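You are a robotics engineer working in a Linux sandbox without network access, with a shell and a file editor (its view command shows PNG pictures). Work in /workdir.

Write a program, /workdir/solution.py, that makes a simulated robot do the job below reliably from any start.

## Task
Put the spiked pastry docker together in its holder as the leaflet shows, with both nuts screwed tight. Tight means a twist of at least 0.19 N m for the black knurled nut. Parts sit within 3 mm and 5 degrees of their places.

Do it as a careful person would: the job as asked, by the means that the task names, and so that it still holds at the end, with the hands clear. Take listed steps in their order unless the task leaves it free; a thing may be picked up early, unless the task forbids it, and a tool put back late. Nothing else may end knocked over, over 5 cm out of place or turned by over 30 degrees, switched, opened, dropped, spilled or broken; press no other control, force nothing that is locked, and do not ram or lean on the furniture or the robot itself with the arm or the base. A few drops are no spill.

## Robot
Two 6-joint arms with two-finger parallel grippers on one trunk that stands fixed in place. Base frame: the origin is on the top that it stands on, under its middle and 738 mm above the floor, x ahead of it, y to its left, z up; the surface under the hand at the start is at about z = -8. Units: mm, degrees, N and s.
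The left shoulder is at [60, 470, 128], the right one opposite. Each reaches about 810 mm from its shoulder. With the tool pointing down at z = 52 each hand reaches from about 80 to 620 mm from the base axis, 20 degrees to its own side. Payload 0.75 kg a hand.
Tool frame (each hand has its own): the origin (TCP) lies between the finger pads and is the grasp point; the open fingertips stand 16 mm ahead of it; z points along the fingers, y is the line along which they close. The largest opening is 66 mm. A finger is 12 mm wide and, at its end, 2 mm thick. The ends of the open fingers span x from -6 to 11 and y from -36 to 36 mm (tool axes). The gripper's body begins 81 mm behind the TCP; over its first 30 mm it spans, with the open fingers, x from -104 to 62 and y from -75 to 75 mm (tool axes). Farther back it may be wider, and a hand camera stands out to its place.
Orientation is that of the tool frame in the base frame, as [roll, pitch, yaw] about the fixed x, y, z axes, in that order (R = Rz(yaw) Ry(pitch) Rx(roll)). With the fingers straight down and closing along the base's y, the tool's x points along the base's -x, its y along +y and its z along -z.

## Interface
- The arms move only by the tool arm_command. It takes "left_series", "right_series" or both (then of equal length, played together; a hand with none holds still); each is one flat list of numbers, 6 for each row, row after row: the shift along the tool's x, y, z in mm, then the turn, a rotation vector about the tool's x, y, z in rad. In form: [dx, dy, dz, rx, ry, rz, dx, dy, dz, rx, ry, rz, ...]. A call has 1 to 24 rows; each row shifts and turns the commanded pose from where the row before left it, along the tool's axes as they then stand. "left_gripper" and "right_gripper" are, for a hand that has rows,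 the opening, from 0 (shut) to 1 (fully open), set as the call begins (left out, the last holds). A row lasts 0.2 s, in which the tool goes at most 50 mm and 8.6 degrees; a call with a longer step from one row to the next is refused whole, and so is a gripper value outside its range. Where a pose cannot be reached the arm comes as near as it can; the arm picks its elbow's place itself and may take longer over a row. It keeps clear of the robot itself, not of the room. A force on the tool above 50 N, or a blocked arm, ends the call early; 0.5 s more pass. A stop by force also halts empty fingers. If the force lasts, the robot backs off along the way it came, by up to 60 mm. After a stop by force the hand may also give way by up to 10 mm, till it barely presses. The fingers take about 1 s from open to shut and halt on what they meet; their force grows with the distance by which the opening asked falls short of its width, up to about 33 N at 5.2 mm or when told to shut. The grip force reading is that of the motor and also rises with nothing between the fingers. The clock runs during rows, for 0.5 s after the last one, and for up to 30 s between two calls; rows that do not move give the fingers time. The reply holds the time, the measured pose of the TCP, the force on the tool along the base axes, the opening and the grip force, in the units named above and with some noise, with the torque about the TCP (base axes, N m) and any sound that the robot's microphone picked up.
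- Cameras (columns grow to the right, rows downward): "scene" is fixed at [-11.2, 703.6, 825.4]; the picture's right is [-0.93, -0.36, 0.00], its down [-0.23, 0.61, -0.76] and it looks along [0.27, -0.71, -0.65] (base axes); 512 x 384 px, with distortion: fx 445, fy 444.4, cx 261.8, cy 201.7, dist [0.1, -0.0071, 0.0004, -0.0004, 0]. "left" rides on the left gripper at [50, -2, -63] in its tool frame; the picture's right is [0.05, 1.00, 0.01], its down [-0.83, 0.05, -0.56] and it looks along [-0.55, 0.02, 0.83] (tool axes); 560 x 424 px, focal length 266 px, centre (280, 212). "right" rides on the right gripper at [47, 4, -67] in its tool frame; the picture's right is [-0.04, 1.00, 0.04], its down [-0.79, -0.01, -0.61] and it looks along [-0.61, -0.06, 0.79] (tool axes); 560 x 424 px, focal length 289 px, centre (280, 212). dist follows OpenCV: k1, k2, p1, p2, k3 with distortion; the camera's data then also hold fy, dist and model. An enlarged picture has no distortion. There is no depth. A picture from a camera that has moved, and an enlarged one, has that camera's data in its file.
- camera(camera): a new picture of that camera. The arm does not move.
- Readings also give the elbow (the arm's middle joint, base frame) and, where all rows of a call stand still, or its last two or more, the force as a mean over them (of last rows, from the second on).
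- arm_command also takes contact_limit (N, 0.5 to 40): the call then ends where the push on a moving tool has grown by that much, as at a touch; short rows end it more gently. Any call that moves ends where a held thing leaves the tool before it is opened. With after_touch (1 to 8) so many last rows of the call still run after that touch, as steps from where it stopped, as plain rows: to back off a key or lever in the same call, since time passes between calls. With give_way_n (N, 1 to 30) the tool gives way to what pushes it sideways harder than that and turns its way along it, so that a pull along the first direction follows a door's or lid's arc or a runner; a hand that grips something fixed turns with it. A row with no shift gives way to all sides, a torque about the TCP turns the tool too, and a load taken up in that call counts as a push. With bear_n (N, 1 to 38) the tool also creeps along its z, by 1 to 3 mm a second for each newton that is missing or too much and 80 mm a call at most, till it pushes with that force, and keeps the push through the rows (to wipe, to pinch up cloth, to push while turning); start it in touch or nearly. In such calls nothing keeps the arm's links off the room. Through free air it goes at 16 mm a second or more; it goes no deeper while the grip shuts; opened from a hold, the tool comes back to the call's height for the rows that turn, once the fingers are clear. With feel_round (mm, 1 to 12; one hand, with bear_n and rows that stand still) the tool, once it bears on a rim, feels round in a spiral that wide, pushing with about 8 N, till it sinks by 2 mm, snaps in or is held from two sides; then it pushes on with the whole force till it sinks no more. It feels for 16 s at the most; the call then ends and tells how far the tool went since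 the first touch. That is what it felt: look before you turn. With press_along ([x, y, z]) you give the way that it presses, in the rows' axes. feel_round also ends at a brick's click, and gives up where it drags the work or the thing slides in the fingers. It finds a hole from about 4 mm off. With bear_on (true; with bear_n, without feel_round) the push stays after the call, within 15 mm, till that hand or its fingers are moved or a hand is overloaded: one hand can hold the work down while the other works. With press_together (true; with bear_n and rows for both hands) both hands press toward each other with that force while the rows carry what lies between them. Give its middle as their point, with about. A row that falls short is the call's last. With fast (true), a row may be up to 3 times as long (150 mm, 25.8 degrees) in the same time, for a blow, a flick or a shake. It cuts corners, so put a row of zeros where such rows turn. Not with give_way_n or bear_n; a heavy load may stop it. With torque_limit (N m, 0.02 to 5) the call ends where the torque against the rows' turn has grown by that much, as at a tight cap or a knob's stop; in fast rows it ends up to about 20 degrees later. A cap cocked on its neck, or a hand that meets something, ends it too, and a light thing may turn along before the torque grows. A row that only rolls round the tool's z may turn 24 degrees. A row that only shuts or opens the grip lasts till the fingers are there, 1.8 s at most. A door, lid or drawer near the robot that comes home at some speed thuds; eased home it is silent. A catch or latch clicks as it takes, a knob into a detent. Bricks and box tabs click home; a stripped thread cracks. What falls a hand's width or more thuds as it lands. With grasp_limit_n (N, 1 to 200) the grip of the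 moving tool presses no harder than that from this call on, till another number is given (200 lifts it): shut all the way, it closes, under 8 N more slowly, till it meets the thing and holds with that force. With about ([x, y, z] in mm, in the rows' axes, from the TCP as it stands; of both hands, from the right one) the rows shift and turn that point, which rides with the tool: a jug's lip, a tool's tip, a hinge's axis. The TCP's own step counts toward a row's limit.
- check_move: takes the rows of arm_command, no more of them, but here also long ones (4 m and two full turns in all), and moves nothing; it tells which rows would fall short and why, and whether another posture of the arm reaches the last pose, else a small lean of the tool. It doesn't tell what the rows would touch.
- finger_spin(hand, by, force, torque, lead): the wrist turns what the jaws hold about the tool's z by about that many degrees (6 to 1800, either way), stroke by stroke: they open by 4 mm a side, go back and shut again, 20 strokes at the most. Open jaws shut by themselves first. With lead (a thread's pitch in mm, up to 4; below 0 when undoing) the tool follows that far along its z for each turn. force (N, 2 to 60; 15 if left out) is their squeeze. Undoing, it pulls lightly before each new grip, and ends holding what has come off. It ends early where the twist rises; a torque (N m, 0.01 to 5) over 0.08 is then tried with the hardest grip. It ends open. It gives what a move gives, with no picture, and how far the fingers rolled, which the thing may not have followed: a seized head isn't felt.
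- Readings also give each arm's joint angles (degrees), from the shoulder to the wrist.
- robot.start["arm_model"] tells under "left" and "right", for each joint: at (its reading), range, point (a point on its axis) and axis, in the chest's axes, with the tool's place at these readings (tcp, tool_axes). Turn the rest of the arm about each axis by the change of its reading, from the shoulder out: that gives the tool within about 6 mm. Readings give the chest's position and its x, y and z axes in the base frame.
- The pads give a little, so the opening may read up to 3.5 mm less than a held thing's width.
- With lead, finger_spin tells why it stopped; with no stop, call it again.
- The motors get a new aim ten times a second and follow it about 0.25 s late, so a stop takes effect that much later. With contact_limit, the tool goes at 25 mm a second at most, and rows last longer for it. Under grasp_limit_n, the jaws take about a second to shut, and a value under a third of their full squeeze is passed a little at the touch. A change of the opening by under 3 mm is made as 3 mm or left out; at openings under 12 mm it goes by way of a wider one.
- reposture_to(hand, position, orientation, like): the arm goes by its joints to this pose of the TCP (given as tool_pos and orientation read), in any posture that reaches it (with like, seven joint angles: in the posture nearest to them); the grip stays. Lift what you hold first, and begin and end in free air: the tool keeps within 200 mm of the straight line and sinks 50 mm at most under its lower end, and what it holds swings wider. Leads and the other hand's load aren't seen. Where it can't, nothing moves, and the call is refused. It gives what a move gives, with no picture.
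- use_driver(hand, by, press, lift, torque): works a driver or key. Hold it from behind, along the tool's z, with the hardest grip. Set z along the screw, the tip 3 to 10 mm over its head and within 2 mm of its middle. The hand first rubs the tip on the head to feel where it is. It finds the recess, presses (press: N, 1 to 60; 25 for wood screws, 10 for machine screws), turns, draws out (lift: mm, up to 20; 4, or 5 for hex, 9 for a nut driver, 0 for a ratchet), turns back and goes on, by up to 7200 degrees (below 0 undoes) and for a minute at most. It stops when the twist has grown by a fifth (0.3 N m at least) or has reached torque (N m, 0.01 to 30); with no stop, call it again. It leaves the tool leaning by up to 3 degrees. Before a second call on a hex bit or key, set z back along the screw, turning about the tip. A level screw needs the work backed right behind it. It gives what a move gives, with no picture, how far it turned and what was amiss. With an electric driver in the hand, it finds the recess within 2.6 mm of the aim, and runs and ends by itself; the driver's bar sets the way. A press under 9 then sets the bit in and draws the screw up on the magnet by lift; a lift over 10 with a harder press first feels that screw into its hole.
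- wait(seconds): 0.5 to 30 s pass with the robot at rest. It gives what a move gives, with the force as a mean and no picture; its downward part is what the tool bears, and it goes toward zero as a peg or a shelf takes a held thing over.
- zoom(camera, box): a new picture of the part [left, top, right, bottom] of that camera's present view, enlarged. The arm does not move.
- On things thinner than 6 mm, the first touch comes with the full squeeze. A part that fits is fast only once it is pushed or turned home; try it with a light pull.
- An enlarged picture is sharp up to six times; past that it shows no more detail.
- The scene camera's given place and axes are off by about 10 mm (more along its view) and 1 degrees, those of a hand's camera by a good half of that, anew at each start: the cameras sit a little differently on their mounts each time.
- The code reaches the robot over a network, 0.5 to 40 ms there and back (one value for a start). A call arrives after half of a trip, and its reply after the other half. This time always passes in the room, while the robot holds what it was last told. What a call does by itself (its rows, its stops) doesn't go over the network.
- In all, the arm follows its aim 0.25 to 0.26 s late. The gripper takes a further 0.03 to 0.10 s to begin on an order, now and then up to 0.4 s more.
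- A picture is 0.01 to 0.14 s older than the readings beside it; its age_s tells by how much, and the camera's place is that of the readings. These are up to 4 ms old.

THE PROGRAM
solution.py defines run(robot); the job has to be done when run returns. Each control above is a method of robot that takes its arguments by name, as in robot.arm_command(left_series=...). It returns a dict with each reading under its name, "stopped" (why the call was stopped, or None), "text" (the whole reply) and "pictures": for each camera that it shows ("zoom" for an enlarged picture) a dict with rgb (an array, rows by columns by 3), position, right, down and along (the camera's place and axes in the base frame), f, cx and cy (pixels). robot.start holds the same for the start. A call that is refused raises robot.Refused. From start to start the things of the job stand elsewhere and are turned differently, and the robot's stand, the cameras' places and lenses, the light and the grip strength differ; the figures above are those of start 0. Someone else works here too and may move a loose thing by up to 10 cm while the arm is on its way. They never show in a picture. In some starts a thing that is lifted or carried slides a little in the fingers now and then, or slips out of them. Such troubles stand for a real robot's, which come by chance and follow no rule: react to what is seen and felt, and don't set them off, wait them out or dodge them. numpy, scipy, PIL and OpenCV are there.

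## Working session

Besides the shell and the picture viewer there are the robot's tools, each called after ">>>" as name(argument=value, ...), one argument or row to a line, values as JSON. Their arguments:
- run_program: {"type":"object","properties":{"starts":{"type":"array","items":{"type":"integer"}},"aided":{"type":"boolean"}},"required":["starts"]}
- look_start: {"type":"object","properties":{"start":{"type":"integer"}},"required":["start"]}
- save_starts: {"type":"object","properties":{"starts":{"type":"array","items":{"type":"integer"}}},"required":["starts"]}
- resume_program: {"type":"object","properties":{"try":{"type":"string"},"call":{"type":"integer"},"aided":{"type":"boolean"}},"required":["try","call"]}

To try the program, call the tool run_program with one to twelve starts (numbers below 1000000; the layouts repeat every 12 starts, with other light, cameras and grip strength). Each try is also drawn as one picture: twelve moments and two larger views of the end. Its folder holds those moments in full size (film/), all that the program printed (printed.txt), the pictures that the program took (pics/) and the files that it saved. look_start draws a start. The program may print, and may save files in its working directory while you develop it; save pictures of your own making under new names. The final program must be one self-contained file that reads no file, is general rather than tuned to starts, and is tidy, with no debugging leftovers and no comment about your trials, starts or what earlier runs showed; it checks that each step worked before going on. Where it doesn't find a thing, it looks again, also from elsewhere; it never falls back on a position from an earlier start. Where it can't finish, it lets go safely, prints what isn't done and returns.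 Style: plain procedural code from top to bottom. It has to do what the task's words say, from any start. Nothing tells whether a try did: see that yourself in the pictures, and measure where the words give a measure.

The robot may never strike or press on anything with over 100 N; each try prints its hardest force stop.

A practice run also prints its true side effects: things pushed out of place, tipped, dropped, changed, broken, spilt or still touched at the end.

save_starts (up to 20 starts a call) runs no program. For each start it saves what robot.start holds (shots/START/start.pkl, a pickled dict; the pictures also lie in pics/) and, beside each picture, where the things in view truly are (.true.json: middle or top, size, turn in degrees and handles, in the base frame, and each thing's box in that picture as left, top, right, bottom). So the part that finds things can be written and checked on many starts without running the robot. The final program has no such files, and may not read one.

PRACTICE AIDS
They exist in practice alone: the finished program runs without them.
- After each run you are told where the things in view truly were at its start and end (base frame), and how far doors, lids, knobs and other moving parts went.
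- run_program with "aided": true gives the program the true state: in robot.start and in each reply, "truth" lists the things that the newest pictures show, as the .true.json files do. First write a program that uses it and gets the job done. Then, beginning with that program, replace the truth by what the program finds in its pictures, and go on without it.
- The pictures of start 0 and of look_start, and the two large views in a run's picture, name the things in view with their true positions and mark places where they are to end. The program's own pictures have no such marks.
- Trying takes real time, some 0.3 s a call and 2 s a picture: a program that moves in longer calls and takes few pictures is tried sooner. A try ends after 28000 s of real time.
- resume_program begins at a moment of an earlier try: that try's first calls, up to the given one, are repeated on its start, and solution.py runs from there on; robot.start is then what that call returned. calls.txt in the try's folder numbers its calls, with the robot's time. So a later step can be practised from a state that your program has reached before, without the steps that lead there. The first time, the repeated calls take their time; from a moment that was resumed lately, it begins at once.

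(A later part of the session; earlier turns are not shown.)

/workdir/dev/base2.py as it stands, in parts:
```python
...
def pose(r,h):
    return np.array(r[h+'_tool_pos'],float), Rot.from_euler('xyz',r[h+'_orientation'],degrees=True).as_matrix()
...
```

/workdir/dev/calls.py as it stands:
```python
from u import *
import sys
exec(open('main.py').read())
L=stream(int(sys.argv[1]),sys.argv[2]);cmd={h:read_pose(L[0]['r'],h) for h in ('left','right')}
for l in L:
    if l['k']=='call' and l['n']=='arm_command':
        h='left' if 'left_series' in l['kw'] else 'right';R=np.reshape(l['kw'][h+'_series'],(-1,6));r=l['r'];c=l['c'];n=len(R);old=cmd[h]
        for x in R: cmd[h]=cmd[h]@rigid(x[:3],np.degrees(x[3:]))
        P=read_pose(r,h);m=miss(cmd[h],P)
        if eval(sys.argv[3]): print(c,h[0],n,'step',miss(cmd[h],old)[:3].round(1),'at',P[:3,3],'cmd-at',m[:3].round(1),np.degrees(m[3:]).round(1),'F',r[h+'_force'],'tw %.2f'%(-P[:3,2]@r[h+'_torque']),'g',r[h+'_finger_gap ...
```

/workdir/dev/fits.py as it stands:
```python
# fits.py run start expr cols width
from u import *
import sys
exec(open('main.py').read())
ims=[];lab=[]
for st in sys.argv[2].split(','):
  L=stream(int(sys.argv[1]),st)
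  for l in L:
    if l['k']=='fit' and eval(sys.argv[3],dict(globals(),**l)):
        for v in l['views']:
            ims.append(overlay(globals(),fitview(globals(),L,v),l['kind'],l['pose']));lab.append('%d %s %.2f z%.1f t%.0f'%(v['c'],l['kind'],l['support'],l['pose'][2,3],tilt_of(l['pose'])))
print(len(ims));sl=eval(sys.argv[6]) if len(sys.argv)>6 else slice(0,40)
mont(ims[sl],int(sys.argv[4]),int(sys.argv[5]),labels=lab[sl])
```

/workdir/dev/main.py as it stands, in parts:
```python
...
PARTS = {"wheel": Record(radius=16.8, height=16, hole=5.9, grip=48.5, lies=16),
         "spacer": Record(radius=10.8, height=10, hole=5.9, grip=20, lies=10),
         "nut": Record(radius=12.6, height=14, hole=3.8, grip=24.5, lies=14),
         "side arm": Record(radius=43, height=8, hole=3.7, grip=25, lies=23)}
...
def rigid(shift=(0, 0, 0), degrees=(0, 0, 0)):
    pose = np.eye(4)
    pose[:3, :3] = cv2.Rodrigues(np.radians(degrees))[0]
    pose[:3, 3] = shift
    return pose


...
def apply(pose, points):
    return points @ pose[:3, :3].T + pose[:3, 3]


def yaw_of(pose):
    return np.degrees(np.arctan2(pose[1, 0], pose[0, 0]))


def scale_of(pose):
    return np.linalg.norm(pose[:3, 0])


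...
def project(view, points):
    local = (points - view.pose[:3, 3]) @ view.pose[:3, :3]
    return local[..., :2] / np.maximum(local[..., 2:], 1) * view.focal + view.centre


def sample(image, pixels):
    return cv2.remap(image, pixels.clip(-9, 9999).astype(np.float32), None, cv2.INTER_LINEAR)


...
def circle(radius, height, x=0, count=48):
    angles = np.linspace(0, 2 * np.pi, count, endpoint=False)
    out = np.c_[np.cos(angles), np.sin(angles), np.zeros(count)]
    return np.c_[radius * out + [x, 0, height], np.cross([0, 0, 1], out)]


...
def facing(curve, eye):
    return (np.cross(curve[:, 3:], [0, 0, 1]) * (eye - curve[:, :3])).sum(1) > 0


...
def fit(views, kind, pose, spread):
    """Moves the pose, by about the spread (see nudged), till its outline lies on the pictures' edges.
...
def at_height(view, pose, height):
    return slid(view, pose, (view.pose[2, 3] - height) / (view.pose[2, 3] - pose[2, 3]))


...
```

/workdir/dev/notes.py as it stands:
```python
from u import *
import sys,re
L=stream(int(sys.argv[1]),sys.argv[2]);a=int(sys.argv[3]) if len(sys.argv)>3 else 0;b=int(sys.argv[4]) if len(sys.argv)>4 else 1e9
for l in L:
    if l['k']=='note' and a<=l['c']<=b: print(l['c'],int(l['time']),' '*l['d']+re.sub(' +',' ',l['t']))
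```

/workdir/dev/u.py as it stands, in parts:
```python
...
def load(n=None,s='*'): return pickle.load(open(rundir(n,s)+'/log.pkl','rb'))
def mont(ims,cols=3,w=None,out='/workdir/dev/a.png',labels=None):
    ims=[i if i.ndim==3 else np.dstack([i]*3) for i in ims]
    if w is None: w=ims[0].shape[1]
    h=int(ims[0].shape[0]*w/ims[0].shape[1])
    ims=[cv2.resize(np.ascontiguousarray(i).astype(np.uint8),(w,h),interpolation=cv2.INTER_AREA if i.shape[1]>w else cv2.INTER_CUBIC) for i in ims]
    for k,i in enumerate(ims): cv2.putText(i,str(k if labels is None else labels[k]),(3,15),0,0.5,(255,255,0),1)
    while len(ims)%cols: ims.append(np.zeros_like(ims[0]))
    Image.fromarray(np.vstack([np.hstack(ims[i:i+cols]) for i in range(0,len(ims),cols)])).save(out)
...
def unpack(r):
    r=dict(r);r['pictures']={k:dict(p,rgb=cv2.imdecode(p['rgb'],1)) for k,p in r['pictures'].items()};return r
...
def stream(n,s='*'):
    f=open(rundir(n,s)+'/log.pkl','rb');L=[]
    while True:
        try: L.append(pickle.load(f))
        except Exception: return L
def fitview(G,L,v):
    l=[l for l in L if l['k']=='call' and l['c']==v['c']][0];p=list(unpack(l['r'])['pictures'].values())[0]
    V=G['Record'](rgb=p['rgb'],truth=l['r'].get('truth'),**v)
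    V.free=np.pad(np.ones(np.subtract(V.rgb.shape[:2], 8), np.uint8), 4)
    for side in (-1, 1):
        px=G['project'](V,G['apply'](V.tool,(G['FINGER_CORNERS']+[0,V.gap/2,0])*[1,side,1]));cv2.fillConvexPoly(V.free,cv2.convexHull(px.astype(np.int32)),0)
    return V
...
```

```bash
cd /workdir/dev && python calls.py 22 39 "819<=c<=838 or 968<=c<=986" q | sed 's/cmd-at/d/' | cut -c1-200; python notes.py 22 39 838 875 | cut -c1-170;  python calls.py 22 39 "852<=c<=870" | cut -c1-150
```

```text
820 r 17 step [ -14.5 -313.4 -111.9] at [ 339.2 -438.8   72.2] d [-7.8 -5.5 -4.3] [-1.1  0.2 -0.5] F [0.7, -0.1, 1.7] tw 0.10 g 39.9  [4.7, -6.6, 0.0, 129.1, 2.9, 56.6, -100.6]
822 r 2 step [-0.4  0.1 -9.8] at [ 339.1 -438.8   62.1] d [-8.1 -5.4 -4. ] [-1.1  0.3 -0.6] F [0.8, -0.2, 2.3] tw 0.12 g 39.9  [4.7, -5.4, 0.0, 130.1, 2.9, 54.4, -100.6]
823 r 2 step [-0.3  0.1 -9.7] at [ 338.3 -438.7   52.4] d [-7.6 -5.5 -4. ] [-1.1  0.3 -0.6] F [0.4, -0.3, 2.6] tw 0.05 g 39.9  [4.7, -4.4, 0.0, 131.2, 3.0, 52.3, -100.6]
824 r 2 step [-0.1  0.  -6.5] at [ 338.6 -438.8   45.4] d [-8.  -5.3 -3.5] [-1.2  0.4  0.1] F [0.3, -1.8, 3.3] tw 0.04 g 39.9  [5.2, -3.4, 0.0, 131.7, 2.2, 50.7, -98.8]
825 r 1 step [-0.1  0.  -3.4] at [ 339.  -438.9   41.9] d [-8.5 -5.2 -3.4] [-1.2  0.7  0.3] F [0.5, -0.6, 2.2] tw -0.06 g 39.9  [5.2, -3.0, 0.0, 132.2, 2.2, 49.7, -99.0]
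826 r 1 step [-0.1  0.  -2.6] at [ 338.2 -439.    38.7] d [-7.7 -5.1 -2.8] [-1.2  0.2  0.3] F [-0.3, -0.5, 2.3] tw -0.04 g 39.9  [5.2, -2.4, 0.0, 132.2, 2.2, 49.6, -99.3]
827 r 1 step [0. 0. 0.] at [ 338.3 -439.    38.6] d [-7.8 -5.1 -2.7] [-1.2  0.2  0.3] F [-0.5, -0.9, 1.5] tw -0.05 g 39.9  [5.2, -2.4, 0.0, 132.2, 2.2, 49.5, -99.3]
828 r 1 step [0. 0. 0.] at [ 338.3 -439.    38.6] d [-7.8 -5.1 -2.7] [-1.2  0.2  0.4] F [0.1, 0.6, 3.0] tw -0.07 g 39.9  [5.2, -2.4, 0.0, 132.2, 2.2, 49.5, -99.3]
829 r 1 step [0. 0. 0.] at [ 338.3 -439.    38.6] d [-7.8 -5.1 -2.7] [-1.2  0.2  0.4] F [0.6, 0.1, 1.7] tw -0.04 g 39.9  [5.2, -2.4, 0.0, 132.2, 2.2, 49.5, -99.3]
830 r 1 step [0. 0. 0.] at [ 338.3 -439.    38.6] d [-7.8 -5.1 -2.7] [-1.2  0.2  0.5] F [1.4, -0.4, 1.8] tw -0.04 g 39.9  [5.2, -2.4, 0.0, 132.2, 2.2, 49.5, -99.3]
831 r 1 step [0. 0. 0.] at [ 338.3 -439.    38.2] d [-7.8 -5.1 -2.3] [-1.1  0.3 -0.1] F [1.7, -0.3, 1.9] tw -0.04 g 39.9  [5.2, -2.4, 0.0, 132.3, 2.2, 49.3, -99.9]
832 r 1 step [0. 0. 0.] at [ 338.2 -438.9   37.8] d [-7.7 -5.2 -1.9] [-1.1  0.4 -0.5] F [2.4, -0.5, 2.1] tw 0.07 g 39.9  [5.2, -2.4, 0.0, 132.4, 2.2, 49.1, -99.9]
833 r 1 step [0. 0. 0.] at [ 337.5 -438.    37.7] d [-7.  -6.1 -1.8] [-1.4  0.3 -0.7] F [1.2, 0.3, 1.2] tw 0.10 g 39.9  [5.2, -2.4, 0.0, 132.4, 2.5, 49.3, -99.9]
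834 r 1 step [0. 0. 0.] at [ 337.6 -438.7   37.5] d [-7.1 -5.4 -1.6] [-1.2  0.2 -0.2] F [-1.1, -0.8, 0.9] tw 0.04 g 39.9  [5.2, -2.4, 0.0, 132.4, 2.2, 49.3, -99.0]
835 r 2 step [-4.4 -5.  -0. ] at [ 333.7 -440.    35.3] d [-7.7 -9.1  0.6] [-1.4 -0.3 -0.2] F [5.3, 1.3, -1.0] tw -0.05 g 39.9  [5.1, -2.4, 0.0, 132.9, 2.1, 49.4, -99.4]
836 r 1 step [-0.  -0.1  3.8] at [ 332.4 -441.1   38.4] d [-6.4 -8.1  1.3] [-1.1 -0.1 -0.4] F [4.3, 0.5, -1.6] tw -0.08 g 39.9  [5.1, -3.1, 0.0, 133.0, 1.8, 49.8, -99.4]
837 r 1 step [0. 0. 0.] at [ 332.  -441.1   38.6] d [-6.  -8.1  1.1] [-1.2 -0.3 -0.5] F [3.8, 0.6, -2.0] tw -0.02 g 39.9  [5.1, -3.1, 0.0, 133.0, 1.8, 50.0, -99.4]
838 r 4 step [ 0.   0.5 49.9] at [ 327.2 -442.    85.9] d [-1.2 -6.7  3.7] [-1.  -0.8 -0.6] F [-0.5, 1.4, -3.3] tw -0.01 g 39.9  [5.0, -9.5, 0.0, 129.0, 1.5, 60.9, -99.4]
968 r 4 step [  6.1   5.  -20.7] at [ 344.3 -442.6   70.7] d [-7.9 -5.6 -3.4] [-0.8  0.6  0. ] F [0.8, 0.4, 2.0] tw -0.01 g 39.5  [4.0, -5.8, 0.0, 128.5, 2.6, 56.1, 5.9]
970 r 2 step [-0.3  0.  -9.8] at [ 343.8 -441.5   60.1] d [-7.8 -6.7 -2.5] [-1.1  0.4 -0.1] F [0.9, -0.2, 1.3] tw -0.02 g 39.5  [4.0, -4.5, 0.0, 129.6, 3.1, 53.9, 5.3]
971 r 2 step [-0.1  0.  -7.7] at [ 344.9 -442.    52.9] d [-8.9 -6.2 -3.1] [-1.4  0.5 -0. ] F [1.0, -1.7, 2.9] tw 0.06 g 39.5  [4.3, -3.3, 0.0, 129.8, 2.3, 52.7, 6.1]
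972 r 2 step [-0.3  0.1 -8.6] at [ 344.  -441.4   45. ] d [-8.3 -6.7 -3.7] [-1.3  0.5 -0.1] F [-0.2, -2.2, 1.9] tw 0.01 g 39.5  [4.4, -2.4, 0.0, 130.6, 2.3, 51.0, 6.2]
973 r 1 step [-0.1  0.  -3.2] at [ 344.1 -441.6   41.5] d [-8.4 -6.4 -3.4] [-1.3  0.5 -0.1] F [0.9, -0.4, 2.0] tw 0.03 g 39.5  [4.5, -1.9, 0.0, 130.9, 2.3, 50.3, 6.2]
974 r 1 step [0. 0. 0.] at [ 344.2 -441.6   41.3] d [-8.5 -6.4 -3.2] [-1.3  0.5 -0.2] F [0.5, -0.6, 2.9] tw 0.01 g 39.5  [4.5, -1.8, 0.0, 130.9, 2.3, 50.2, 6.2]
975 r 1 step [0. 0. 0.] at [ 344.2 -441.6   41.3] d [-8.5 -6.4 -3.2] [-1.3  0.5 -0.3] F [1.0, -0.4, 2.1] tw 0.05 g 39.5  [4.5, -1.8, 0.0, 130.9, 2.3, 50.2, 6.2]
976 r 1 step [0. 0. 0.] at [ 343.7 -441.9   40.8] d [-8.  -6.1 -2.7] [-1.3  0.4 -0.4] F [0.3, 0.6, 3.1] tw -0.00 g 39.5  [4.4, -1.8, 0.0, 131.0, 2.3, 50.2, 6.2]
977 r 1 step [0. 0. 0.] at [ 343.6 -441.9   40.8] d [-7.9 -6.1 -2.7] [-1.3  0.4 -0.4] F [1.4, -0.2, 2.0] tw -0.01 g 39.5  [4.4, -1.8, 0.0, 131.0, 2.3, 50.2, 6.2]
978 r 1 step [0. 0. 0.] at [ 343.6 -441.9   40.8] d [-7.9 -6.1 -2.7] [-1.3  0.4 -0.5] F [0.6, 0.3, 2.3] tw 0.03 g 39.5  [4.4, -1.8, 0.0, 131.0, 2.3, 50.2, 6.2]
979 r 1 step [0. 0. 0.] at [ 343.1 -441.6   39.7] d [-7.4 -6.4 -1.6] [-1.3  0.4 -0. ] F [2.6, 0.1, 1.2] tw 0.07 g 39.5  [4.5, -1.8, 0.0, 131.2, 2.3, 50.0, 6.7]
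980 r 1 step [0. 0. 0.] at [ 343.1 -441.6   39.7] d [-7.4 -6.4 -1.6] [-1.3  0.4  0.1] F [-0.4, -0.5, 0.8] tw -0.02 g 39.5  [4.5, -1.8, 0.0, 131.2, 2.3, 49.9, 6.6]
981 r 1 step [0. 0. 0.] at [ 343.1 -441.6   39.7] d [-7.4 -6.4 -1.6] [-1.3  0.4  0.3] F [-0.8, -0.8, 0.9] tw -0.03 g 39.5  [4.5, -1.8, 0.0, 131.2, 2.3, 49.9, 6.6]
982 r 1 step [0. 0. 0.] at [ 343.6 -441.5   39.7] d [-7.9 -6.5 -1.6] [-1.3  0.5  0.5] F [0.6, 0.0, 2.4] tw -0.04 g 39.5  [4.5, -1.8, 0.0, 131.2, 2.3, 49.8, 6.6]
983 r 1 step [0. 0. 0.] at [ 342.9 -441.6   39.4] d [-7.2 -6.4 -1.3] [-1.   0.4  0.2] F [-0.7, -1.0, 0.4] tw -0.03 g 39.5  [4.6, -1.8, 0.0, 131.2, 2.0, 50.0, 6.5]
984 r 1 step [0. 0. 0.] at [ 342.8 -441.5   39.4] d [-7.1 -6.5 -1.3] [-1.   0.3  0.1] F [-0.7, -1.4, 0.9] tw -0.09 g 39.5  [4.7, -1.8, 0.0, 131.2, 2.0, 50.0, 6.5]
985 r 1 step [0. 0. 0.] at [ 342.7 -441.1   39.5] d [-7.  -6.9 -1.4] [-1.   0.3 -0.1] F [2.2, -0.8, 0.7] tw 0.05 g 39.5  [4.7, -1.8, 0.0, 131.2, 2.0, 50.0, 6.6]
986 r 4 step [ 0.   0.5 49.9] at [ 338.  -440.2   83.6] d [-2.3 -7.3  4.4] [-1.2 -0.8 -0.3] F [-0.5, 0.0, -4.7] tw -0.07 g 39.5  [4.7, -7.2, 0.0, 127.2, 2.2, 60.5, 6.2]
838 795   < pick False
838 795   > pick right nut<193.1 -76.6 14.0 y1 t0.0 s0.964> 0
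839 801    travel right True <197.8 -72.2 75.5 y-13 t0.9 s1.000> [ 71. 17. 97. 1. 65. -93.]
844 805    lower True [-0.84 0.34 -0.69] push 1.6
845 806    settle True [-0.93 0.22 -0.2 ] push 2.1
850 809    lower True [-0.57 0.56 -0.28] push 1.9
853 812   < pick True
853 812   > thread right <323.9 -94.2 130.7 y-89 t0.0 s0.965>
854 816    travel right True <325.0 -89.5 177.8 y-73 t0.3 s1.000> [ 55. 21. 71. 2. 87. -50.]
855 816    load True <0.6 -0.3 6.6 y-15 t3.0 s0.965> at <325.4 -90.0 171.1 y-58 t3.2 s0.965> gap 23.8
860 820    lower True [-0.24 0. 0.03] push 3.6
860 820    settle True [-0.24 0. 0.03] push 3.6
865 823    lower False [-0.03 -0.51 -2.36] push 5.0
866 823    load True <0.1 -0.4 7.5 y-15 t3.4 s0.965> at <323.9 -93.2 139.2 y-59 t0.7 s0.965> gap 23.8
869 826   < thread True
869 826   > inspect right nut 0 136
870 829    travel right True <307.2 -102.4 179.3 y-148 t0.5 s1.000> [56. 17. 76. 1. 86. 26.]
872 833    travel right True <348.2 -102.7 183.9 y-28 t0.0 s1.000> [ 52. 22. 68. 2. 89. -98.]
873 833   < inspect None
873 833   > search nut <323.9 -94.2 130.7 y-89 t0.0 s0.965>
874 838    travel right True <270.6 -141.9 210.7 y-140 t0.2 s1.000> [57. 6. 86. 1. 88. 19.]
852 r 1 step [0. 0. 0.] at [188.9 -74.   16.5] cmd-at [-7.8 -3.8 -7. ] [-0.6  0.5 -0.2] F [0.2, -1.0, 2.9] tw -0.01 g 23.8 
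853 r 4 step [-0.4  0.2 49.9] at [185.9 -79.8  53.9] cmd-at [-5.3  2.2  5.6] [ 0.9  0.  -0. ] F [1.3, -0.5, -3.7] tw 0.04 g 23.8 
854 r 15 step [141.4 -10.  112.2] at [323.9 -85.7 177.5] cmd-at [-1.9 -1.9 -5.8] [ 0.1  0.1 -1. ] F [-5.0, -6.2, -3.2] tw 0.09 g 23.8 
856 r 2 step [-1.3 -3.2 -6.2] at [328.4 -89.2 173.8] cmd-at [-7.7 -1.6 -8.3] [-0.9  0.2 -0.2] F [-0.1, -2.4, 0.8] tw 0.04 g 23.8 
857 r 2 step [-5.  -0.6 -6.3] at [322.7 -89.1 168.6] cmd-at [-7.  -2.3 -9.3] [-1.   0.4 -0.1] F [-0.1, 0.0, 2.4] tw 0.04 g 23.8 
858 r 2 step [-0.6 -0.7 -8. ] at [322.  -90.1 160.1] cmd-at [-6.9 -2.  -8.8] [-0.8  0.5 -0. ] F [0.9, 0.2, 2.5] tw 0.06 g 23.8 
859 r 1 step [-0.   0.2 -5. ] at [322.2 -89.8 155.6] cmd-at [-7.1 -2.2 -9.3] [-0.6  0.3  0.1] F [0.8, 0.4, 2.7] tw -0.06 g 23.8 
860 r 1 step [-0.1  0.  -1.9] at [322.3 -89.7 153.7] cmd-at [-7.4 -2.2 -9.3] [-0.6  0.4  0.1] F [0.1, 1.1, 3.6] tw -0.06 g 23.8 
861 r 1 step [-0.2 -0.1 -2. ] at [321.9 -90.2 150.9] cmd-at [-7.2 -1.8 -8.5] [-0.5  0.4  0.2] F [0.6, 0.6, 2.5] tw -0.06 g 23.8 
862 r 1 step [ 0.1  0.3 -2. ] at [322.  -89.9 149.6] cmd-at [-7.2 -1.8 -9.2] [-0.5  0.4  0.3] F [0.7, -0.4, 1.8] tw -0.01 g 23.8 
863 r 1 step [ 0.   0.1 -2. ] at [321.9 -89.5 146.2] cmd-at [-7.1 -2.1 -7.8] [-0.6  0.4  0.3] F [1.5, 1.1, 3.8] tw 0.00 g 23.8 
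864 r 1 step [ 0.1 -0.2 -2. ] at [322.3 -89.3 146.1] cmd-at [-7.4 -2.5 -9.7] [-0.6  0.5  0.3] F [3.4, 2.1, 8.4] tw -0.02 g 23.8 
865 r 1 step [-0.1  0.2  2. ] at [322.1 -89.2 146.1] cmd-at [-7.3 -2.4 -7.7] [-0.6  0.6  0.2] F [0.2, -1.1, 5.0] tw -0.04 g 23.8 
867 r 1 step [0. 0. 0.] at [321.5 -89.9 145.1] cmd-at [-6.7 -1.7 -6.7] [-0.3  0.4  0.2] F [-0.7, -2.6, 0.5] tw -0.03 g 39.5 
868 r 1 step [0. 0. 0.] at [321.5 -89.9 145.1] cmd-at [-6.7 -1.7 -6.7] [-0.3  0.4  0.2] F [-2.5, -3.3, 0.3] tw -0.02 g 39.5 
869 r 3 step [ 0.   0.1 33.6] at [320.1 -91.8 169.6] cmd-at [-5.3  0.3  2.4] [ 0.8 -0.4  0.4] F [-1.5, -1.3, -2.0] tw -0.05 g 39.5 
870 r 12 step [-13.5 -11.9   7.7] at [306.  -98.5 179. ] cmd-at [-4.7 -4.9  0.7] [ 0.5 -0.1 -0.8] F [4.7, 6.6, 1.1] tw 0.08 g 65.8 
```

```bash
cd /workdir/dev && python fits.py 22 39 "kind=='nut' and 838<c<875 and (spread[3]>0 or by[-2]=='recognise')" 4 420
```

```text
7
```

View /workdir/dev/a.png

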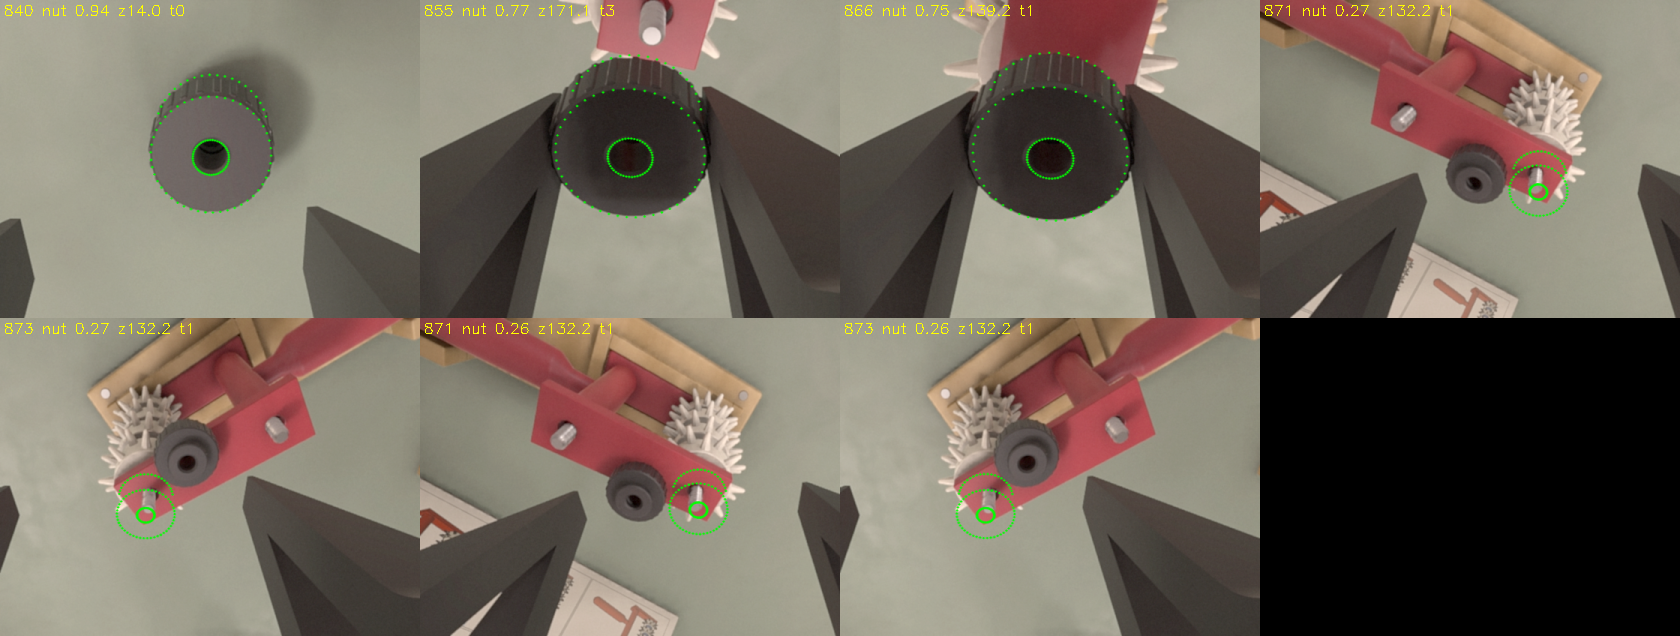

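```bash
cd /workdir/dev && cat > tr.py <<'E'
from u import *
import sys
L=stream(int(sys.argv[1]),sys.argv[2])
for l in L:
    if l['k']=='call' and l['r'].get('truth') and l['n']!='arm_command' and eval(sys.argv[3],dict(c=l['c'])):
        print(l['c'],[(t['name'].split()[-1],t.get('centre'),t.get('tilt'),t.get('foot_top_z')) for t in l['r']['truth'] if eval(sys.argv[4],dict(n=t['name'],z=t.get('centre',[0]*3)[2]))])
E
python tr.py 22 39 "850<c<874" "z>50 and ('nut' in n or 'frame' in n)"; python tr.py 21 4 "684<c<754 or 1000<c<1030 or c>1270" "z>50 and ('nut' in n or 'frame' in n)"; python tr.py 21 6 "690<c<702 or 920<c<930 or c>1110" "z>50 and ('nut' in n or 'frame' in n)"
python - <<'E'
from u import *
L=stream(22,39);P={l['c']:list(unpack(l['r'])['pictures'].values())[0]['rgb'] for l in L if l['k']=='call' and l['c'] in(840,855,871,873)}
g=lambda i:(255*(i/255.)**.55)
mont([g(P[840][80:300,170:390]),g(P[855][60:300,160:400]),g(P[871][175:285,235:345]),g(P[873][125:235,195:305])],4,440)
E
```

```text
855 [('nut', [327.0, -91.0, 167.0], 0, [160.0, 174.0]), ('frame', [327.0, -175.0, 69.0], 0, [9.0, 129.0])]
866 [('nut', [326.0, -95.0, 136.0], 3, [129.0, 144.0]), ('frame', [328.0, -175.0, 69.0], 0, [9.0, 129.0])]
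871 [('nut', [335.0, -116.0, 123.0], 180, [117.0, 130.0]), ('frame', [327.0, -175.0, 69.0], 0, [9.0, 129.0])]
873 [('nut', [335.0, -116.0, 123.0], 180, [117.0, 130.0]), ('frame', [327.0, -175.0, 69.0], 0, [9.0, 129.0])]
685 [('nut', [307.0, -26.0, 148.0], 1, [140.0, 155.0]), ('frame', [310.0, -112.0, 64.0], 0, [3.0, 124.0])]
709 [('nut', [305.0, -32.0, 131.0], 3, [124.0, 139.0]), ('frame', [311.0, -112.0, 64.0], 0, [3.0, 124.0])]
712 [('nut', [306.0, -33.0, 161.0], 4, [153.0, 168.0]), ('frame', [311.0, -112.0, 64.0], 0, [3.0, 124.0])]
724 [('nut', [306.0, -32.0, 131.0], 4, [123.0, 139.0]), ('frame', [310.0, -112.0, 64.0], 0, [3.0, 124.0])]
727 [('nut', [306.0, -32.0, 160.0], 4, [152.0, 168.0]), ('frame', [310.0, -112.0, 64.0], 0, [3.0, 124.0])]
731 [('nut', [308.0, -31.0, 151.0], 4, [143.0, 158.0]), ('frame', [310.0, -112.0, 64.0], 0, [3.0, 124.0])]
734 [('nut', [311.0, -32.0, 151.0], 4, [143.0, 159.0]), ('frame', [310.0, -112.0, 64.0], 0, [3.0, 124.0])]
746 [('nut', [305.0, -30.0, 127.0], 2, [120.0, 135.0]), ('frame', [310.0, -113.0, 64.0], 1, [2.0, 125.0])]
751 [('nut', [306.0, -29.0, 125.0], 0, [118.0, 132.0]), ('frame', [311.0, -112.0, 64.0], 0, [3.0, 124.0])]
753 [('nut', [306.0, -29.0, 125.0], 0, [118.0, 132.0]), ('frame', [311.0, -112.0, 64.0], 0, [3.0, 124.0])]
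1007 [('nut', [312.0, -86.0, 149.0], 1, [142.0, 156.0]), ('nut', [306.0, -28.0, 118.0], 0, [111.0, 125.0]), ('frame', [310.0, -111.0, 64.0], 0, [3.0, 124.0])]
1023 [('nut', [308.0, -88.0, 125.0], 1, [119.0, 132.0]), ('nut', [305.0, -30.0, 119.0], 1, [112.0, 126.0]), ('frame', [310.0, -112.0, 64.0], 1, [2.0, 125.0])]
1028 [('nut', [309.0, -87.0, 125.0], 0, [118.0, 132.0]), ('nut', [306.0, -29.0, 118.0], 0, [111.0, 125.0]), ('frame', [310.0, -112.0, 64.0], 0, [3.0, 124.0])]
1273 [('nut', [309.0, -86.0, 118.0], 0, [111.0, 125.0]), ('nut', [306.0, -28.0, 118.0], 0, [111.0, 125.0]), ('frame', [310.0, -112.0, 64.0], 0, [3.0, 124.0])]
694 [('nut', [289.0, -65.0, 128.0], 3, [120.0, 136.0]), ('frame', [282.0, -150.0, 66.0], 0, [4.0, 128.0])]
699 [('nut', [289.0, -65.0, 127.0], 0, [120.0, 134.0]), ('frame', [282.0, -149.0, 66.0], 0, [4.0, 127.0])]
701 [('nut', [289.0, -65.0, 127.0], 0, [120.0, 134.0]), ('frame', [282.0, -149.0, 66.0], 0, [4.0, 127.0])]
922 [('nut', [289.0, -65.0, 122.0], 0, [115.0, 128.0]), ('nut', [283.0, -125.0, 130.0], 2, [122.0, 137.0]), ('frame', [281.0, -150.0, 66.0], 0, [4.0, 128.0])]
927 [('nut', [289.0, -65.0, 121.0], 0, [114.0, 128.0]), ('nut', [284.0, -124.0, 127.0], 0, [120.0, 134.0]), ('frame', [281.0, -149.0, 66.0], 0, [4.0, 127.0])]
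929 [('nut', [289.0, -65.0, 121.0], 0, [114.0, 128.0]), ('nut', [284.0, -124.0, 127.0], 0, [120.0, 134.0]), ('frame', [281.0, -149.0, 66.0], 0, [4.0, 127.0])]
1114 [('nut', [289.0, -65.0, 121.0], 0, [114.0, 128.0]), ('nut', [284.0, -124.0, 121.0], 0, [114.0, 128.0]), ('frame', [281.0, -149.0, 66.0], 0, [4.0, 127.0])]
1116 [('nut', [289.0, -65.0, 121.0], 0, [114.0, 128.0]), ('nut', [284.0, -124.0, 121.0], 0, [114.0, 128.0]), ('frame', [281.0, -149.0, 66.0], 0, [4.0, 127.0])]
```

View /workdir/dev/a.png

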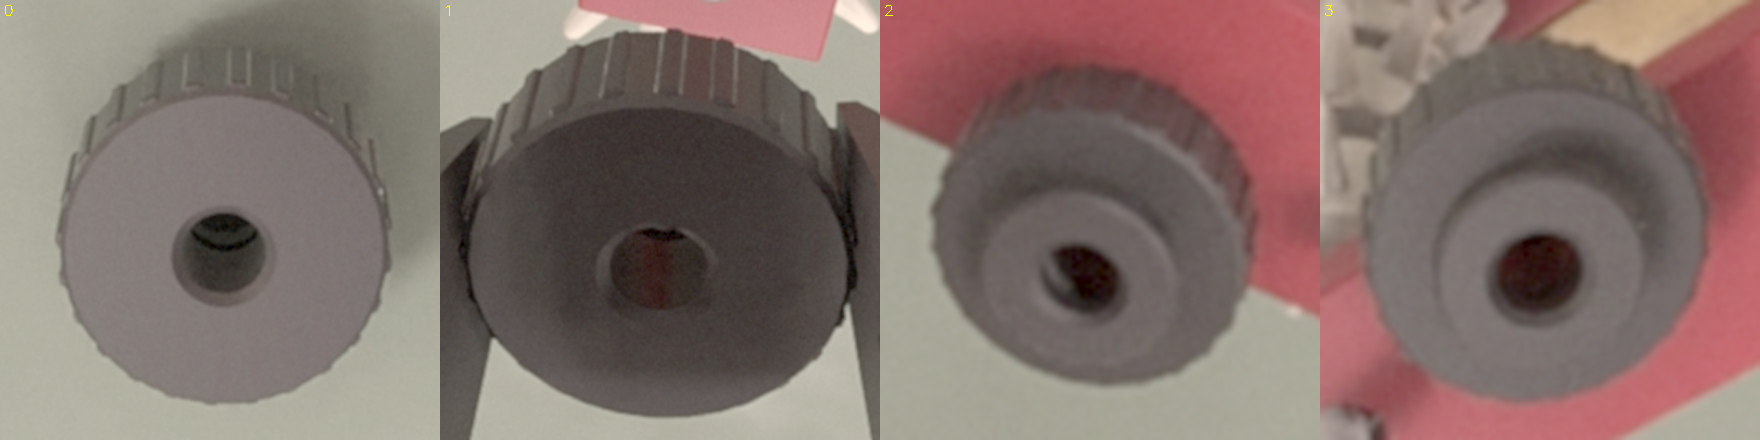

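```bash
cd /workdir/dev && cat > b1.py <<'E'
# collect in-hand and on-table views with truth
from u import *
exec(open('main.py').read())
NAMES={'wheel':'spiked wheel','spacer':'blue spacer','nut':'black knurled nut','side arm':'side arm'}
out=[]
import sys
for run,s in eval(sys.argv[1]):
    L=stream(run,s);C={l['c']:l for l in L if l['k']=='call'}
    J=[l for l in L if l['k']=='job'][1]['job'];sc=J['scale']
    # table height and offset at the frame from inspections
    D=[];Z=[]
    for l in L:
        if l['k']=='call' and l['n']!='arm_command':
            for t in l['r'].get('truth') or []:
                for k in('wheel','spacer','nut'):
                    if t['name']==NAMES[k] and t['centre'][2]<12: Z+=[(k,0,t['centre'][2]-PARTS[k].height*sc/2),(k,1,t['foot_top_z'][0]),(k,2,t['foot_top_z'][1]-PARTS[k].height*sc)]
    z0=np.median([np.median([z for a,b,z in Z if (a,b)==key]) for key in set((a,b) for a,b,z in Z)])
    def truth(c,kind,pose):
        T=[t for t in C[c]['r'].get('truth') or [] if t['name']==NAMES[kind]];mid=apply(pose,np.array([0,0,-PARTS[kind].height/2]))
        if not T: return None,None
        t=min(T,key=lambda t:np.linalg.norm(np.array(t['centre'])-[0,0,z0]-mid));return np.array(t['centre'])-[0,0,z0],mid
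    for l in L:
        if l['k']=='fit' and l['by'][-2]=='inspect' and l['kind'] in NAMES and l['support']>.55 and l['spread'][3]>0 and l['pose'][2,3]>80:
            t,m=truth(l['c'],l['kind'],l['pose'])
            if t is not None and np.linalg.norm(t-m)<9: D.append(m-t)
    off=np.mean(D,0);print(run,s,'scale %.3f z0 %.1f'%(sc,z0),'inspect-truth',off,np.std(D,0),len(D));off[2]=0
    last=None
    for l in L:
        if l['k']=='fit' and l['by'][-2]=='check_load' and l['spread'][3]==0: last=l
        hand=l['k']=='fit' and l['by'][-2]=='check_load' and l['spread'][3]>0
        if hand or l['k']=='fit' and l['by'][-3:-1]==['pick','recognise']:
            t,m=truth(l['c'],l['kind'],l['pose'])
            if t is None: continue
            v=fitview(globals(),L,l['views'][0]);out.append(dict(run=run,s=s,c=l['c'],kind=l['kind'],view=v,pose=l['pose'],guess=last['guess'] if hand else l['guess'],support=l['support'],true=t+off,hand=hand,scale=sc))
pickle.dump(out,open('/tmp/hand.pkl','wb'))
for k in NAMES:
    E=np.array([np.r_[rigid(degrees=(0,0,-yaw_of(o['view'].tool)))[:3,:3]@(apply(o['pose'],np.array([0,0,-PARTS[k].height/2]))-o['true']),o['support']] for o in out if o['hand'] and o['kind']==k and o['support']>.55])
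    print(k,len(E),E.mean(0),E.std(0),E[:,3].min())
E
python b1.py "[(21,4),(21,6),(21,7),(22,36),(22,37),(22,38),(22,39)]"
```

```text
21 4 scale 0.971 z0 -6.8 inspect-truth [1.54 0.82 0.15] [0.22 0.4  0.17] 12
21 6 scale 0.985 z0 -5.0 inspect-truth [-3.47 -3.55  0.23] [0.55 0.12 0.26] 12
21 7 scale 1.038 z0 -8.6 inspect-truth [-3.6   0.3   0.18] [0.27 0.43 0.36] 12
22 36 scale 0.935 z0 -7.7 inspect-truth [-0.9   0.59  0.01] [0.21 0.11 0.69] 3
22 37 scale 1.068 z0 -8.9 inspect-truth [ 1.13 -0.37 -0.3 ] [0.37 0.44 0.25] 6
22 38 scale 0.990 z0 -1.9 inspect-truth [ 3.94  1.1  -0.35] [0.1  0.06 0.16] 2
22 39 scale 0.965 z0 -0.5 inspect-truth [-1.1  -1.66 -0.27] [0.22 0.09 0.41] 4
wheel 54 [-0.1  -0.04 -0.35  0.81] [0.59 0.29 0.6  0.08] 0.6041666666666666
spacer 46 [-0.55  0.05 -0.5   0.82] [0.59 0.39 0.62 0.09] 0.7065217391304348
nut 22 [-1.95  0.17 -2.06  0.88] [0.68 0.31 1.06 0.06] 0.7450980392156863
side arm 10 [-0.41 -0.25 -0.42  0.92] [0.64 0.17 0.66 0.04] 0.8524590163934426
```

```bash
cd /workdir/dev && cat > b2.py <<'E'
from u import *
exec(open('main.py').read())
out=pickle.load(open('/tmp/hand.pkl','rb'))
import sys
k=sys.argv[1];H=PARTS[k].height
ims=[]
# polar unwrapping at the true depth
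for hand in (True,False):
  O=[o for o in out if o['kind']==k and o['hand']==hand and o['support']>.6]
  acc=0;acc2=0
  for o in O:
    v=o['view'];p=o['pose'];eye=v.pose[:3,3]
    if hand:
        m=apply(p,np.array([0,0,-H/2]));r=np.linalg.norm(o['true']-eye)/np.linalg.norm(m-eye);o['r']=r
    else: o['r']=scale_of(at_height(v,p,PARTS[k].lies*o['scale']))/o['scale']
  R=np.mean([o['r'] for o in O]);print(hand,len(O),'ratio %.3f %.3f'%(R,np.std([o['r'] for o in O])))
  for o in O:
    v=o['view'];p=o['pose']@np.diag([1/R,1/R,1/R,1]);e=apply(np.linalg.inv(p),v.pose[:3,3]);a0=np.arctan2(e[1],e[0])
    im=cv2.GaussianBlur(np.sqrt(v.rgb.astype(np.float32)),(0,0),.8)
    a,r=np.meshgrid(np.radians(np.arange(-180,180,1.))+a0,np.arange(2,20,.05))
    P=sample(im,project(v,apply(p,np.dstack([r*np.cos(a),r*np.sin(a),0*r]))));g=np.linalg.norm(P[4:]-P[:-4],axis=2);acc=acc+g/(g+1)
    a,z=np.meshgrid(np.radians(np.arange(-90,90,.5))+a0,np.arange(-2,16,.05));r=float(sys.argv[2])
    P=sample(im,project(v,apply(p,np.dstack([r*np.cos(a),r*np.sin(a),-z]))));g=np.linalg.norm(P[4:]-P[:-4],axis=2);acc2=acc2+g/(g+1)
  for A,s0 in((acc,2.1),(acc2,-1.9)):
    I=np.dstack([(A/A.max()*255).astype(np.uint8)]*3).copy()
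    for t in range(int(s0)+1,int(s0)+18): y=int((t-s0)/.05);cv2.putText(I,str(t),(12,y+4),0,.35,(0,255,0));I[y,:10]=(0,255,0)
    ims.append(I)
  from scipy.signal import find_peaks
  for name,A,s0 in(('near',acc[:,150:210],2.1),('side',np.c_[acc[:,110:135],acc[:,225:250]],2.1),('far',np.c_[acc[:,:30],acc[:,-30:]],2.1),('wall',acc2[:,100:260],-1.9)):
    m=A.mean(1)/len(O);pk=find_peaks(m,prominence=.02)[0];print('  ',name,[(round(s0+.05*i,2),round(float(m[i]),2)) for i in pk.tolist()])
mont(ims,4,420)
E
python b2.py spacer 10.8; python b2.py wheel 17; python b2.py nut 12.6
```

```text
True 46 ratio 0.993 0.008
True 54 ratio 0.996 0.009
True 22 ratio 0.971 0.011Traceback (most recent call last):
  File "/workdir/dev/b2.py", line 26, in <module>
    for t in range(int(s0)+1,int(s0)+18): y=int((t-s0)/.05);cv2.putText(I,str(t),(12,y+4),0,.35,(0,255,0));I[y,:10]=(0,255,0)
                                                                                                           ~^^^^^^^
IndexError: index 357 is out of bounds for axis 0 with size 356
Traceback (most recent call last):
  File "/workdir/dev/b2.py", line 26, in <module>
    for t in range(int(s0)+1,int(s0)+18): y=int((t-s0)/.05);cv2.putText(I,str(t),(12,y+4),0,.35,(0,255,0));I[y,:10]=(0,255,0)
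                                                                                                           ~^^^^^^^
IndexError: index 357 is out of bounds for axis 0 with size 356
Traceback (most recent call last):
  File "/workdir/dev/b2.py", line 26, in <module>
    for t in range(int(s0)+1,int(s0)+18): y=int((t-s0)/.05);cv2.putText(I,str(t),(12,y+4),0,.35,(0,255,0));I[y,:10]=(0,255,0)
                                                                                                           ~^^^^^^^
IndexError: index 357 is out of bounds for axis 0 with size 356
```

View /workdir/dev/a.png

```text
The path /workdir/dev/a.png does not exist. Please provide a valid path.
```

```bash
cd /workdir/dev && sed -i 's/int(s0)+18/int(s0)+16/' b2.py; python b2.py spacer 10.8; python b2.py wheel 17; python b2.py nut 12.6
```

```text
True 46 ratio 0.993 0.008
   near [(6.1, 0.61), (10.6, 0.57), (11.35, 0.29), (15.0, 0.31)]
   side [(5.8, 0.54), (6.4, 0.41), (10.55, 0.47), (11.2, 0.46), (17.5, 0.17)]
   far [(5.1, 0.35), (6.45, 0.27), (10.7, 0.43)]
   wall [(-0.35, 0.36), (1.15, 0.16), (9.75, 0.49)]
False 22 ratio 0.997 0.007
   near [(3.7, 0.23), (5.9, 0.62), (10.7, 0.44), (11.25, 0.38), (13.45, 0.27)]
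   side [(5.85, 0.55), (10.75, 0.51)]
   far [(5.05, 0.51), (6.15, 0.43), (10.6, 0.51), (12.5, 0.08)]
   wall [(-0.4, 0.22), (10.0, 0.15)]
True 54 ratio 0.996 0.009
   near [(3.7, 0.17), (5.85, 0.61), (15.95, 0.32), (16.75, 0.34)]
   side [(5.85, 0.6), (16.05, 0.2), (16.75, 0.42)]
   far [(5.25, 0.29), (6.4, 0.15), (16.75, 0.35)]
   wall [(-0.5, 0.18), (15.1, 0.19)]
False 30 ratio 0.999 0.006
   near [(5.8, 0.74), (16.9, 0.5)]
   side [(5.9, 0.69), (16.75, 0.49)]
   far [(5.1, 0.55), (6.2, 0.34), (16.65, 0.49)]
   wall [(-0.35, 0.22)]
True 22 ratio 0.971 0.011
   near [(2.8, 0.38), (3.75, 0.67), (12.25, 0.5), (13.15, 0.28), (16.8, 0.34)]
   side [(3.65, 0.43), (12.5, 0.41), (13.8, 0.47), (15.9, 0.3)]
   far [(2.6, 0.5), (3.9, 0.42), (11.95, 0.77)]
   wall [(-0.85, 0.27), (1.35, 0.15), (11.85, 0.35)]
False 19 ratio 1.001 0.005
   near [(3.8, 0.78), (4.4, 0.49), (12.75, 0.44), (13.45, 0.27), (15.55, 0.33)]
   side [(3.6, 0.43), (12.65, 0.29), (13.6, 0.44), (16.9, 0.1)]
   far [(2.7, 0.64), (3.9, 0.45), (12.45, 0.67)]
   wall [(0.5, 0.17), (3.25, 0.09), (12.75, 0.14)]
```

View /workdir/dev/a.png

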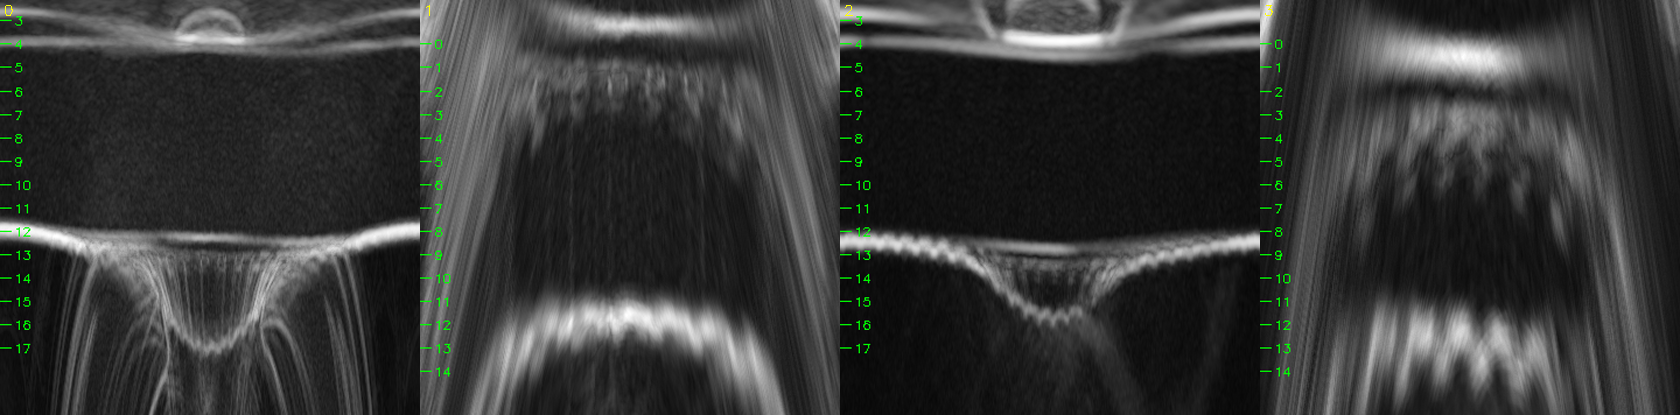

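```bash
cd /workdir/dev && cat > b3.py <<'E'
from u import *
exec(open('main.py').read())
out=pickle.load(open('/tmp/hand.pkl','rb'))
import sys
k=sys.argv[1];H=PARTS[k].height
for top,hole,fr,fz in eval(sys.argv[2]):
    def outline(kind,eye):
        f=circle(fr,-fz);return np.r_[circle(top,0),circle(hole,0),f[facing(f,eye)&(fz>0)]]
    E=[];T=[]
    for o in out:
        if o['kind']!=k or o['support']<.55: continue
        v=o['view']
        if o['hand']:
            p=fit([v],k,o['guess'],(4,4,3,0,0,0,0))[0];p,s=fit([v],k,p,(1.5,1.5,1.5,8,8,0,0));Y=rigid(degrees=(0,0,-yaw_of(v.tool)))[:3,:3]
            E.append(np.r_[Y@(apply(p,np.array([0,0,-H/2]))-o['true']),np.degrees(Y@(p[:3,2]-o['guess'][:3,2]))[:2],s])
        else:
            p,s=fit([v],k,o['guess'],(5,5,0,0,0,0,12));T.append([100*scale_of(at_height(v,p,PARTS[k].lies*o['scale']))/o['scale'],s])
    E=np.array(E);print(top,hole,fr,fz,E.mean(0),E.std(0),'%.2f'%E[:,-1].min(),np.mean(T,0),np.std(T,0))
E
python b3.py nut "[(12.6,3.8,12.6,14),(12.6,3.8,13.2,10),(12.6,3.8,13.2,11),(12.5,3.8,13.2,10),(12.5,3.8,13.2,10.5),(12.5,3.8,13.1,11),(12.4,3.8,13.2,10),(12.6,3.8,13,0)]"
```

```text
12.6 3.8 12.6 14 [-1.95  0.17 -2.06  1.44 -0.35  0.88] [0.68 0.31 1.06 1.47 1.14 0.06] 0.75 [100.12   0.9 ] [0.5  0.04]
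12.6 3.8 13.2 10 [-0.71  0.12 -0.52 -1.17 -0.34  0.92] [0.47 0.28 0.65 1.49 1.04 0.05] 0.82 [100.47   0.91] [0.34 0.04]
12.6 3.8 13.2 11 [-1.38  0.17 -1.37  0.15 -0.35  0.9 ] [0.52 0.3  0.81 1.47 1.12 0.06] 0.76 [100.11   0.92] [0.43 0.04]
12.5 3.8 13.2 10 [-0.62  0.11 -0.26 -0.7  -0.36  0.92] [0.47 0.27 0.65 1.52 1.05 0.05] 0.81 [100.98   0.91] [0.38 0.04]
12.5 3.8 13.2 10.5 [-0.97  0.14 -0.71 -0.   -0.31  0.91] [0.49 0.28 0.74 1.52 1.23 0.05] 0.77 [100.81   0.91] [0.43 0.04]
12.5 3.8 13.1 11 [-1.08  0.16 -0.84  0.21 -0.14  0.9 ] [0.5  0.27 0.75 1.48 1.2  0.05] 0.79 [100.82   0.91] [0.45 0.04]
12.4 3.8 13.2 10 [-0.54  0.12 -0.03 -0.23 -0.47  0.91] [0.46 0.28 0.68 1.56 1.25 0.05] 0.76 [101.54   0.9 ] [0.39 0.04]
12.6 3.8 13 0 [-0.47  0.09 -0.26 -1.74 -0.04  0.9 ] [0.89 0.27 1.33 0.8  0.99 0.06] 0.77 [100.72   0.93] [0.38 0.04]
```

```bash
cd /workdir/dev && python b3.py nut "[(12.6,3.8,12.6,11),(12.6,3.8,12.6,10.5),(12.6,3.8,12.6,10),(12.5,3.8,12.5,11),(12.5,3.8,12.5,10.5),(12.5,3.8,13,10),(12.5,3.8,13,9.5),(12.55,3.8,13,9.5)]"; python b3.py spacer "[(10.8,5.9,10.8,10),(10.8,5.9,10.8,9.5),(10.75,5.9,10.75,9.5),(10.7,5.9,10.7,9.5)]"
```

```text
12.6 3.8 12.6 11 [-0.3   0.14 -0.01 -2.02 -0.11  0.91] [0.58 0.28 0.82 1.21 0.98 0.06] 0.73 [101.05   0.91] [0.29 0.03]
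12.6 3.8 12.6 10.5 [ 0.07  0.09  0.48 -2.7  -0.04  0.92] [0.53 0.28 0.74 1.23 1.05 0.05] 0.84 [101.24   0.91] [0.36 0.03]
12.6 3.8 12.6 10 [ 0.24  0.07  0.7  -3.01 -0.1   0.9 ] [0.94 0.28 1.2  1.29 1.04 0.07] 0.66 [101.23   0.89] [0.37 0.03]
12.5 3.8 12.5 11 [ 0.01  0.12  0.52 -1.98 -0.47  0.92] [0.52 0.26 0.72 1.32 1.   0.05] 0.80 [101.78   0.91] [0.26 0.03]
12.5 3.8 12.5 10.5 [ 0.28  0.05  0.87 -2.53 -0.08  0.91] [0.74 0.27 0.94 1.29 1.   0.08] 0.64 [101.95   0.9 ] [0.33 0.03]
12.5 3.8 13 10 [-0.22  0.08  0.24 -1.54 -0.23  0.92] [0.46 0.28 0.62 1.46 1.1  0.05] 0.82 [101.38   0.91] [0.32 0.04]
12.5 3.8 13 9.5 [ 0.14  0.08  0.7  -2.19 -0.03  0.92] [0.46 0.28 0.59 1.44 1.03 0.05] 0.85 [101.54   0.91] [0.3  0.03]
12.55 3.8 13 9.5 [ 0.04  0.09  0.5  -2.29 -0.31  0.92] [0.54 0.27 0.71 1.32 0.98 0.05] 0.77 [101.26   0.91] [0.27 0.03]
10.8 5.9 10.8 10 [-0.55  0.05 -0.5  -0.39  0.09  0.82] [0.59 0.39 0.62 1.7  2.5  0.09] 0.71 [99.68  0.95] [0.7  0.03]
10.8 5.9 10.8 9.5 [-0.03  0.02  0.05 -1.04 -0.08  0.83] [0.54 0.39 0.6  1.71 2.64 0.08] 0.72 [99.83  0.92] [0.67 0.03]
10.75 5.9 10.75 9.5 [ 0.16  0.01  0.39 -0.92  0.07  0.83] [0.58 0.39 0.59 2.27 2.16 0.09] 0.71 [100.27   0.93] [0.67 0.03]
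10.7 5.9 10.7 9.5 [ 0.35  0.02  0.72 -1.16 -0.    0.84] [0.61 0.4  0.59 1.69 2.4  0.09] 0.71 [100.75   0.93] [0.68 0.03]
```

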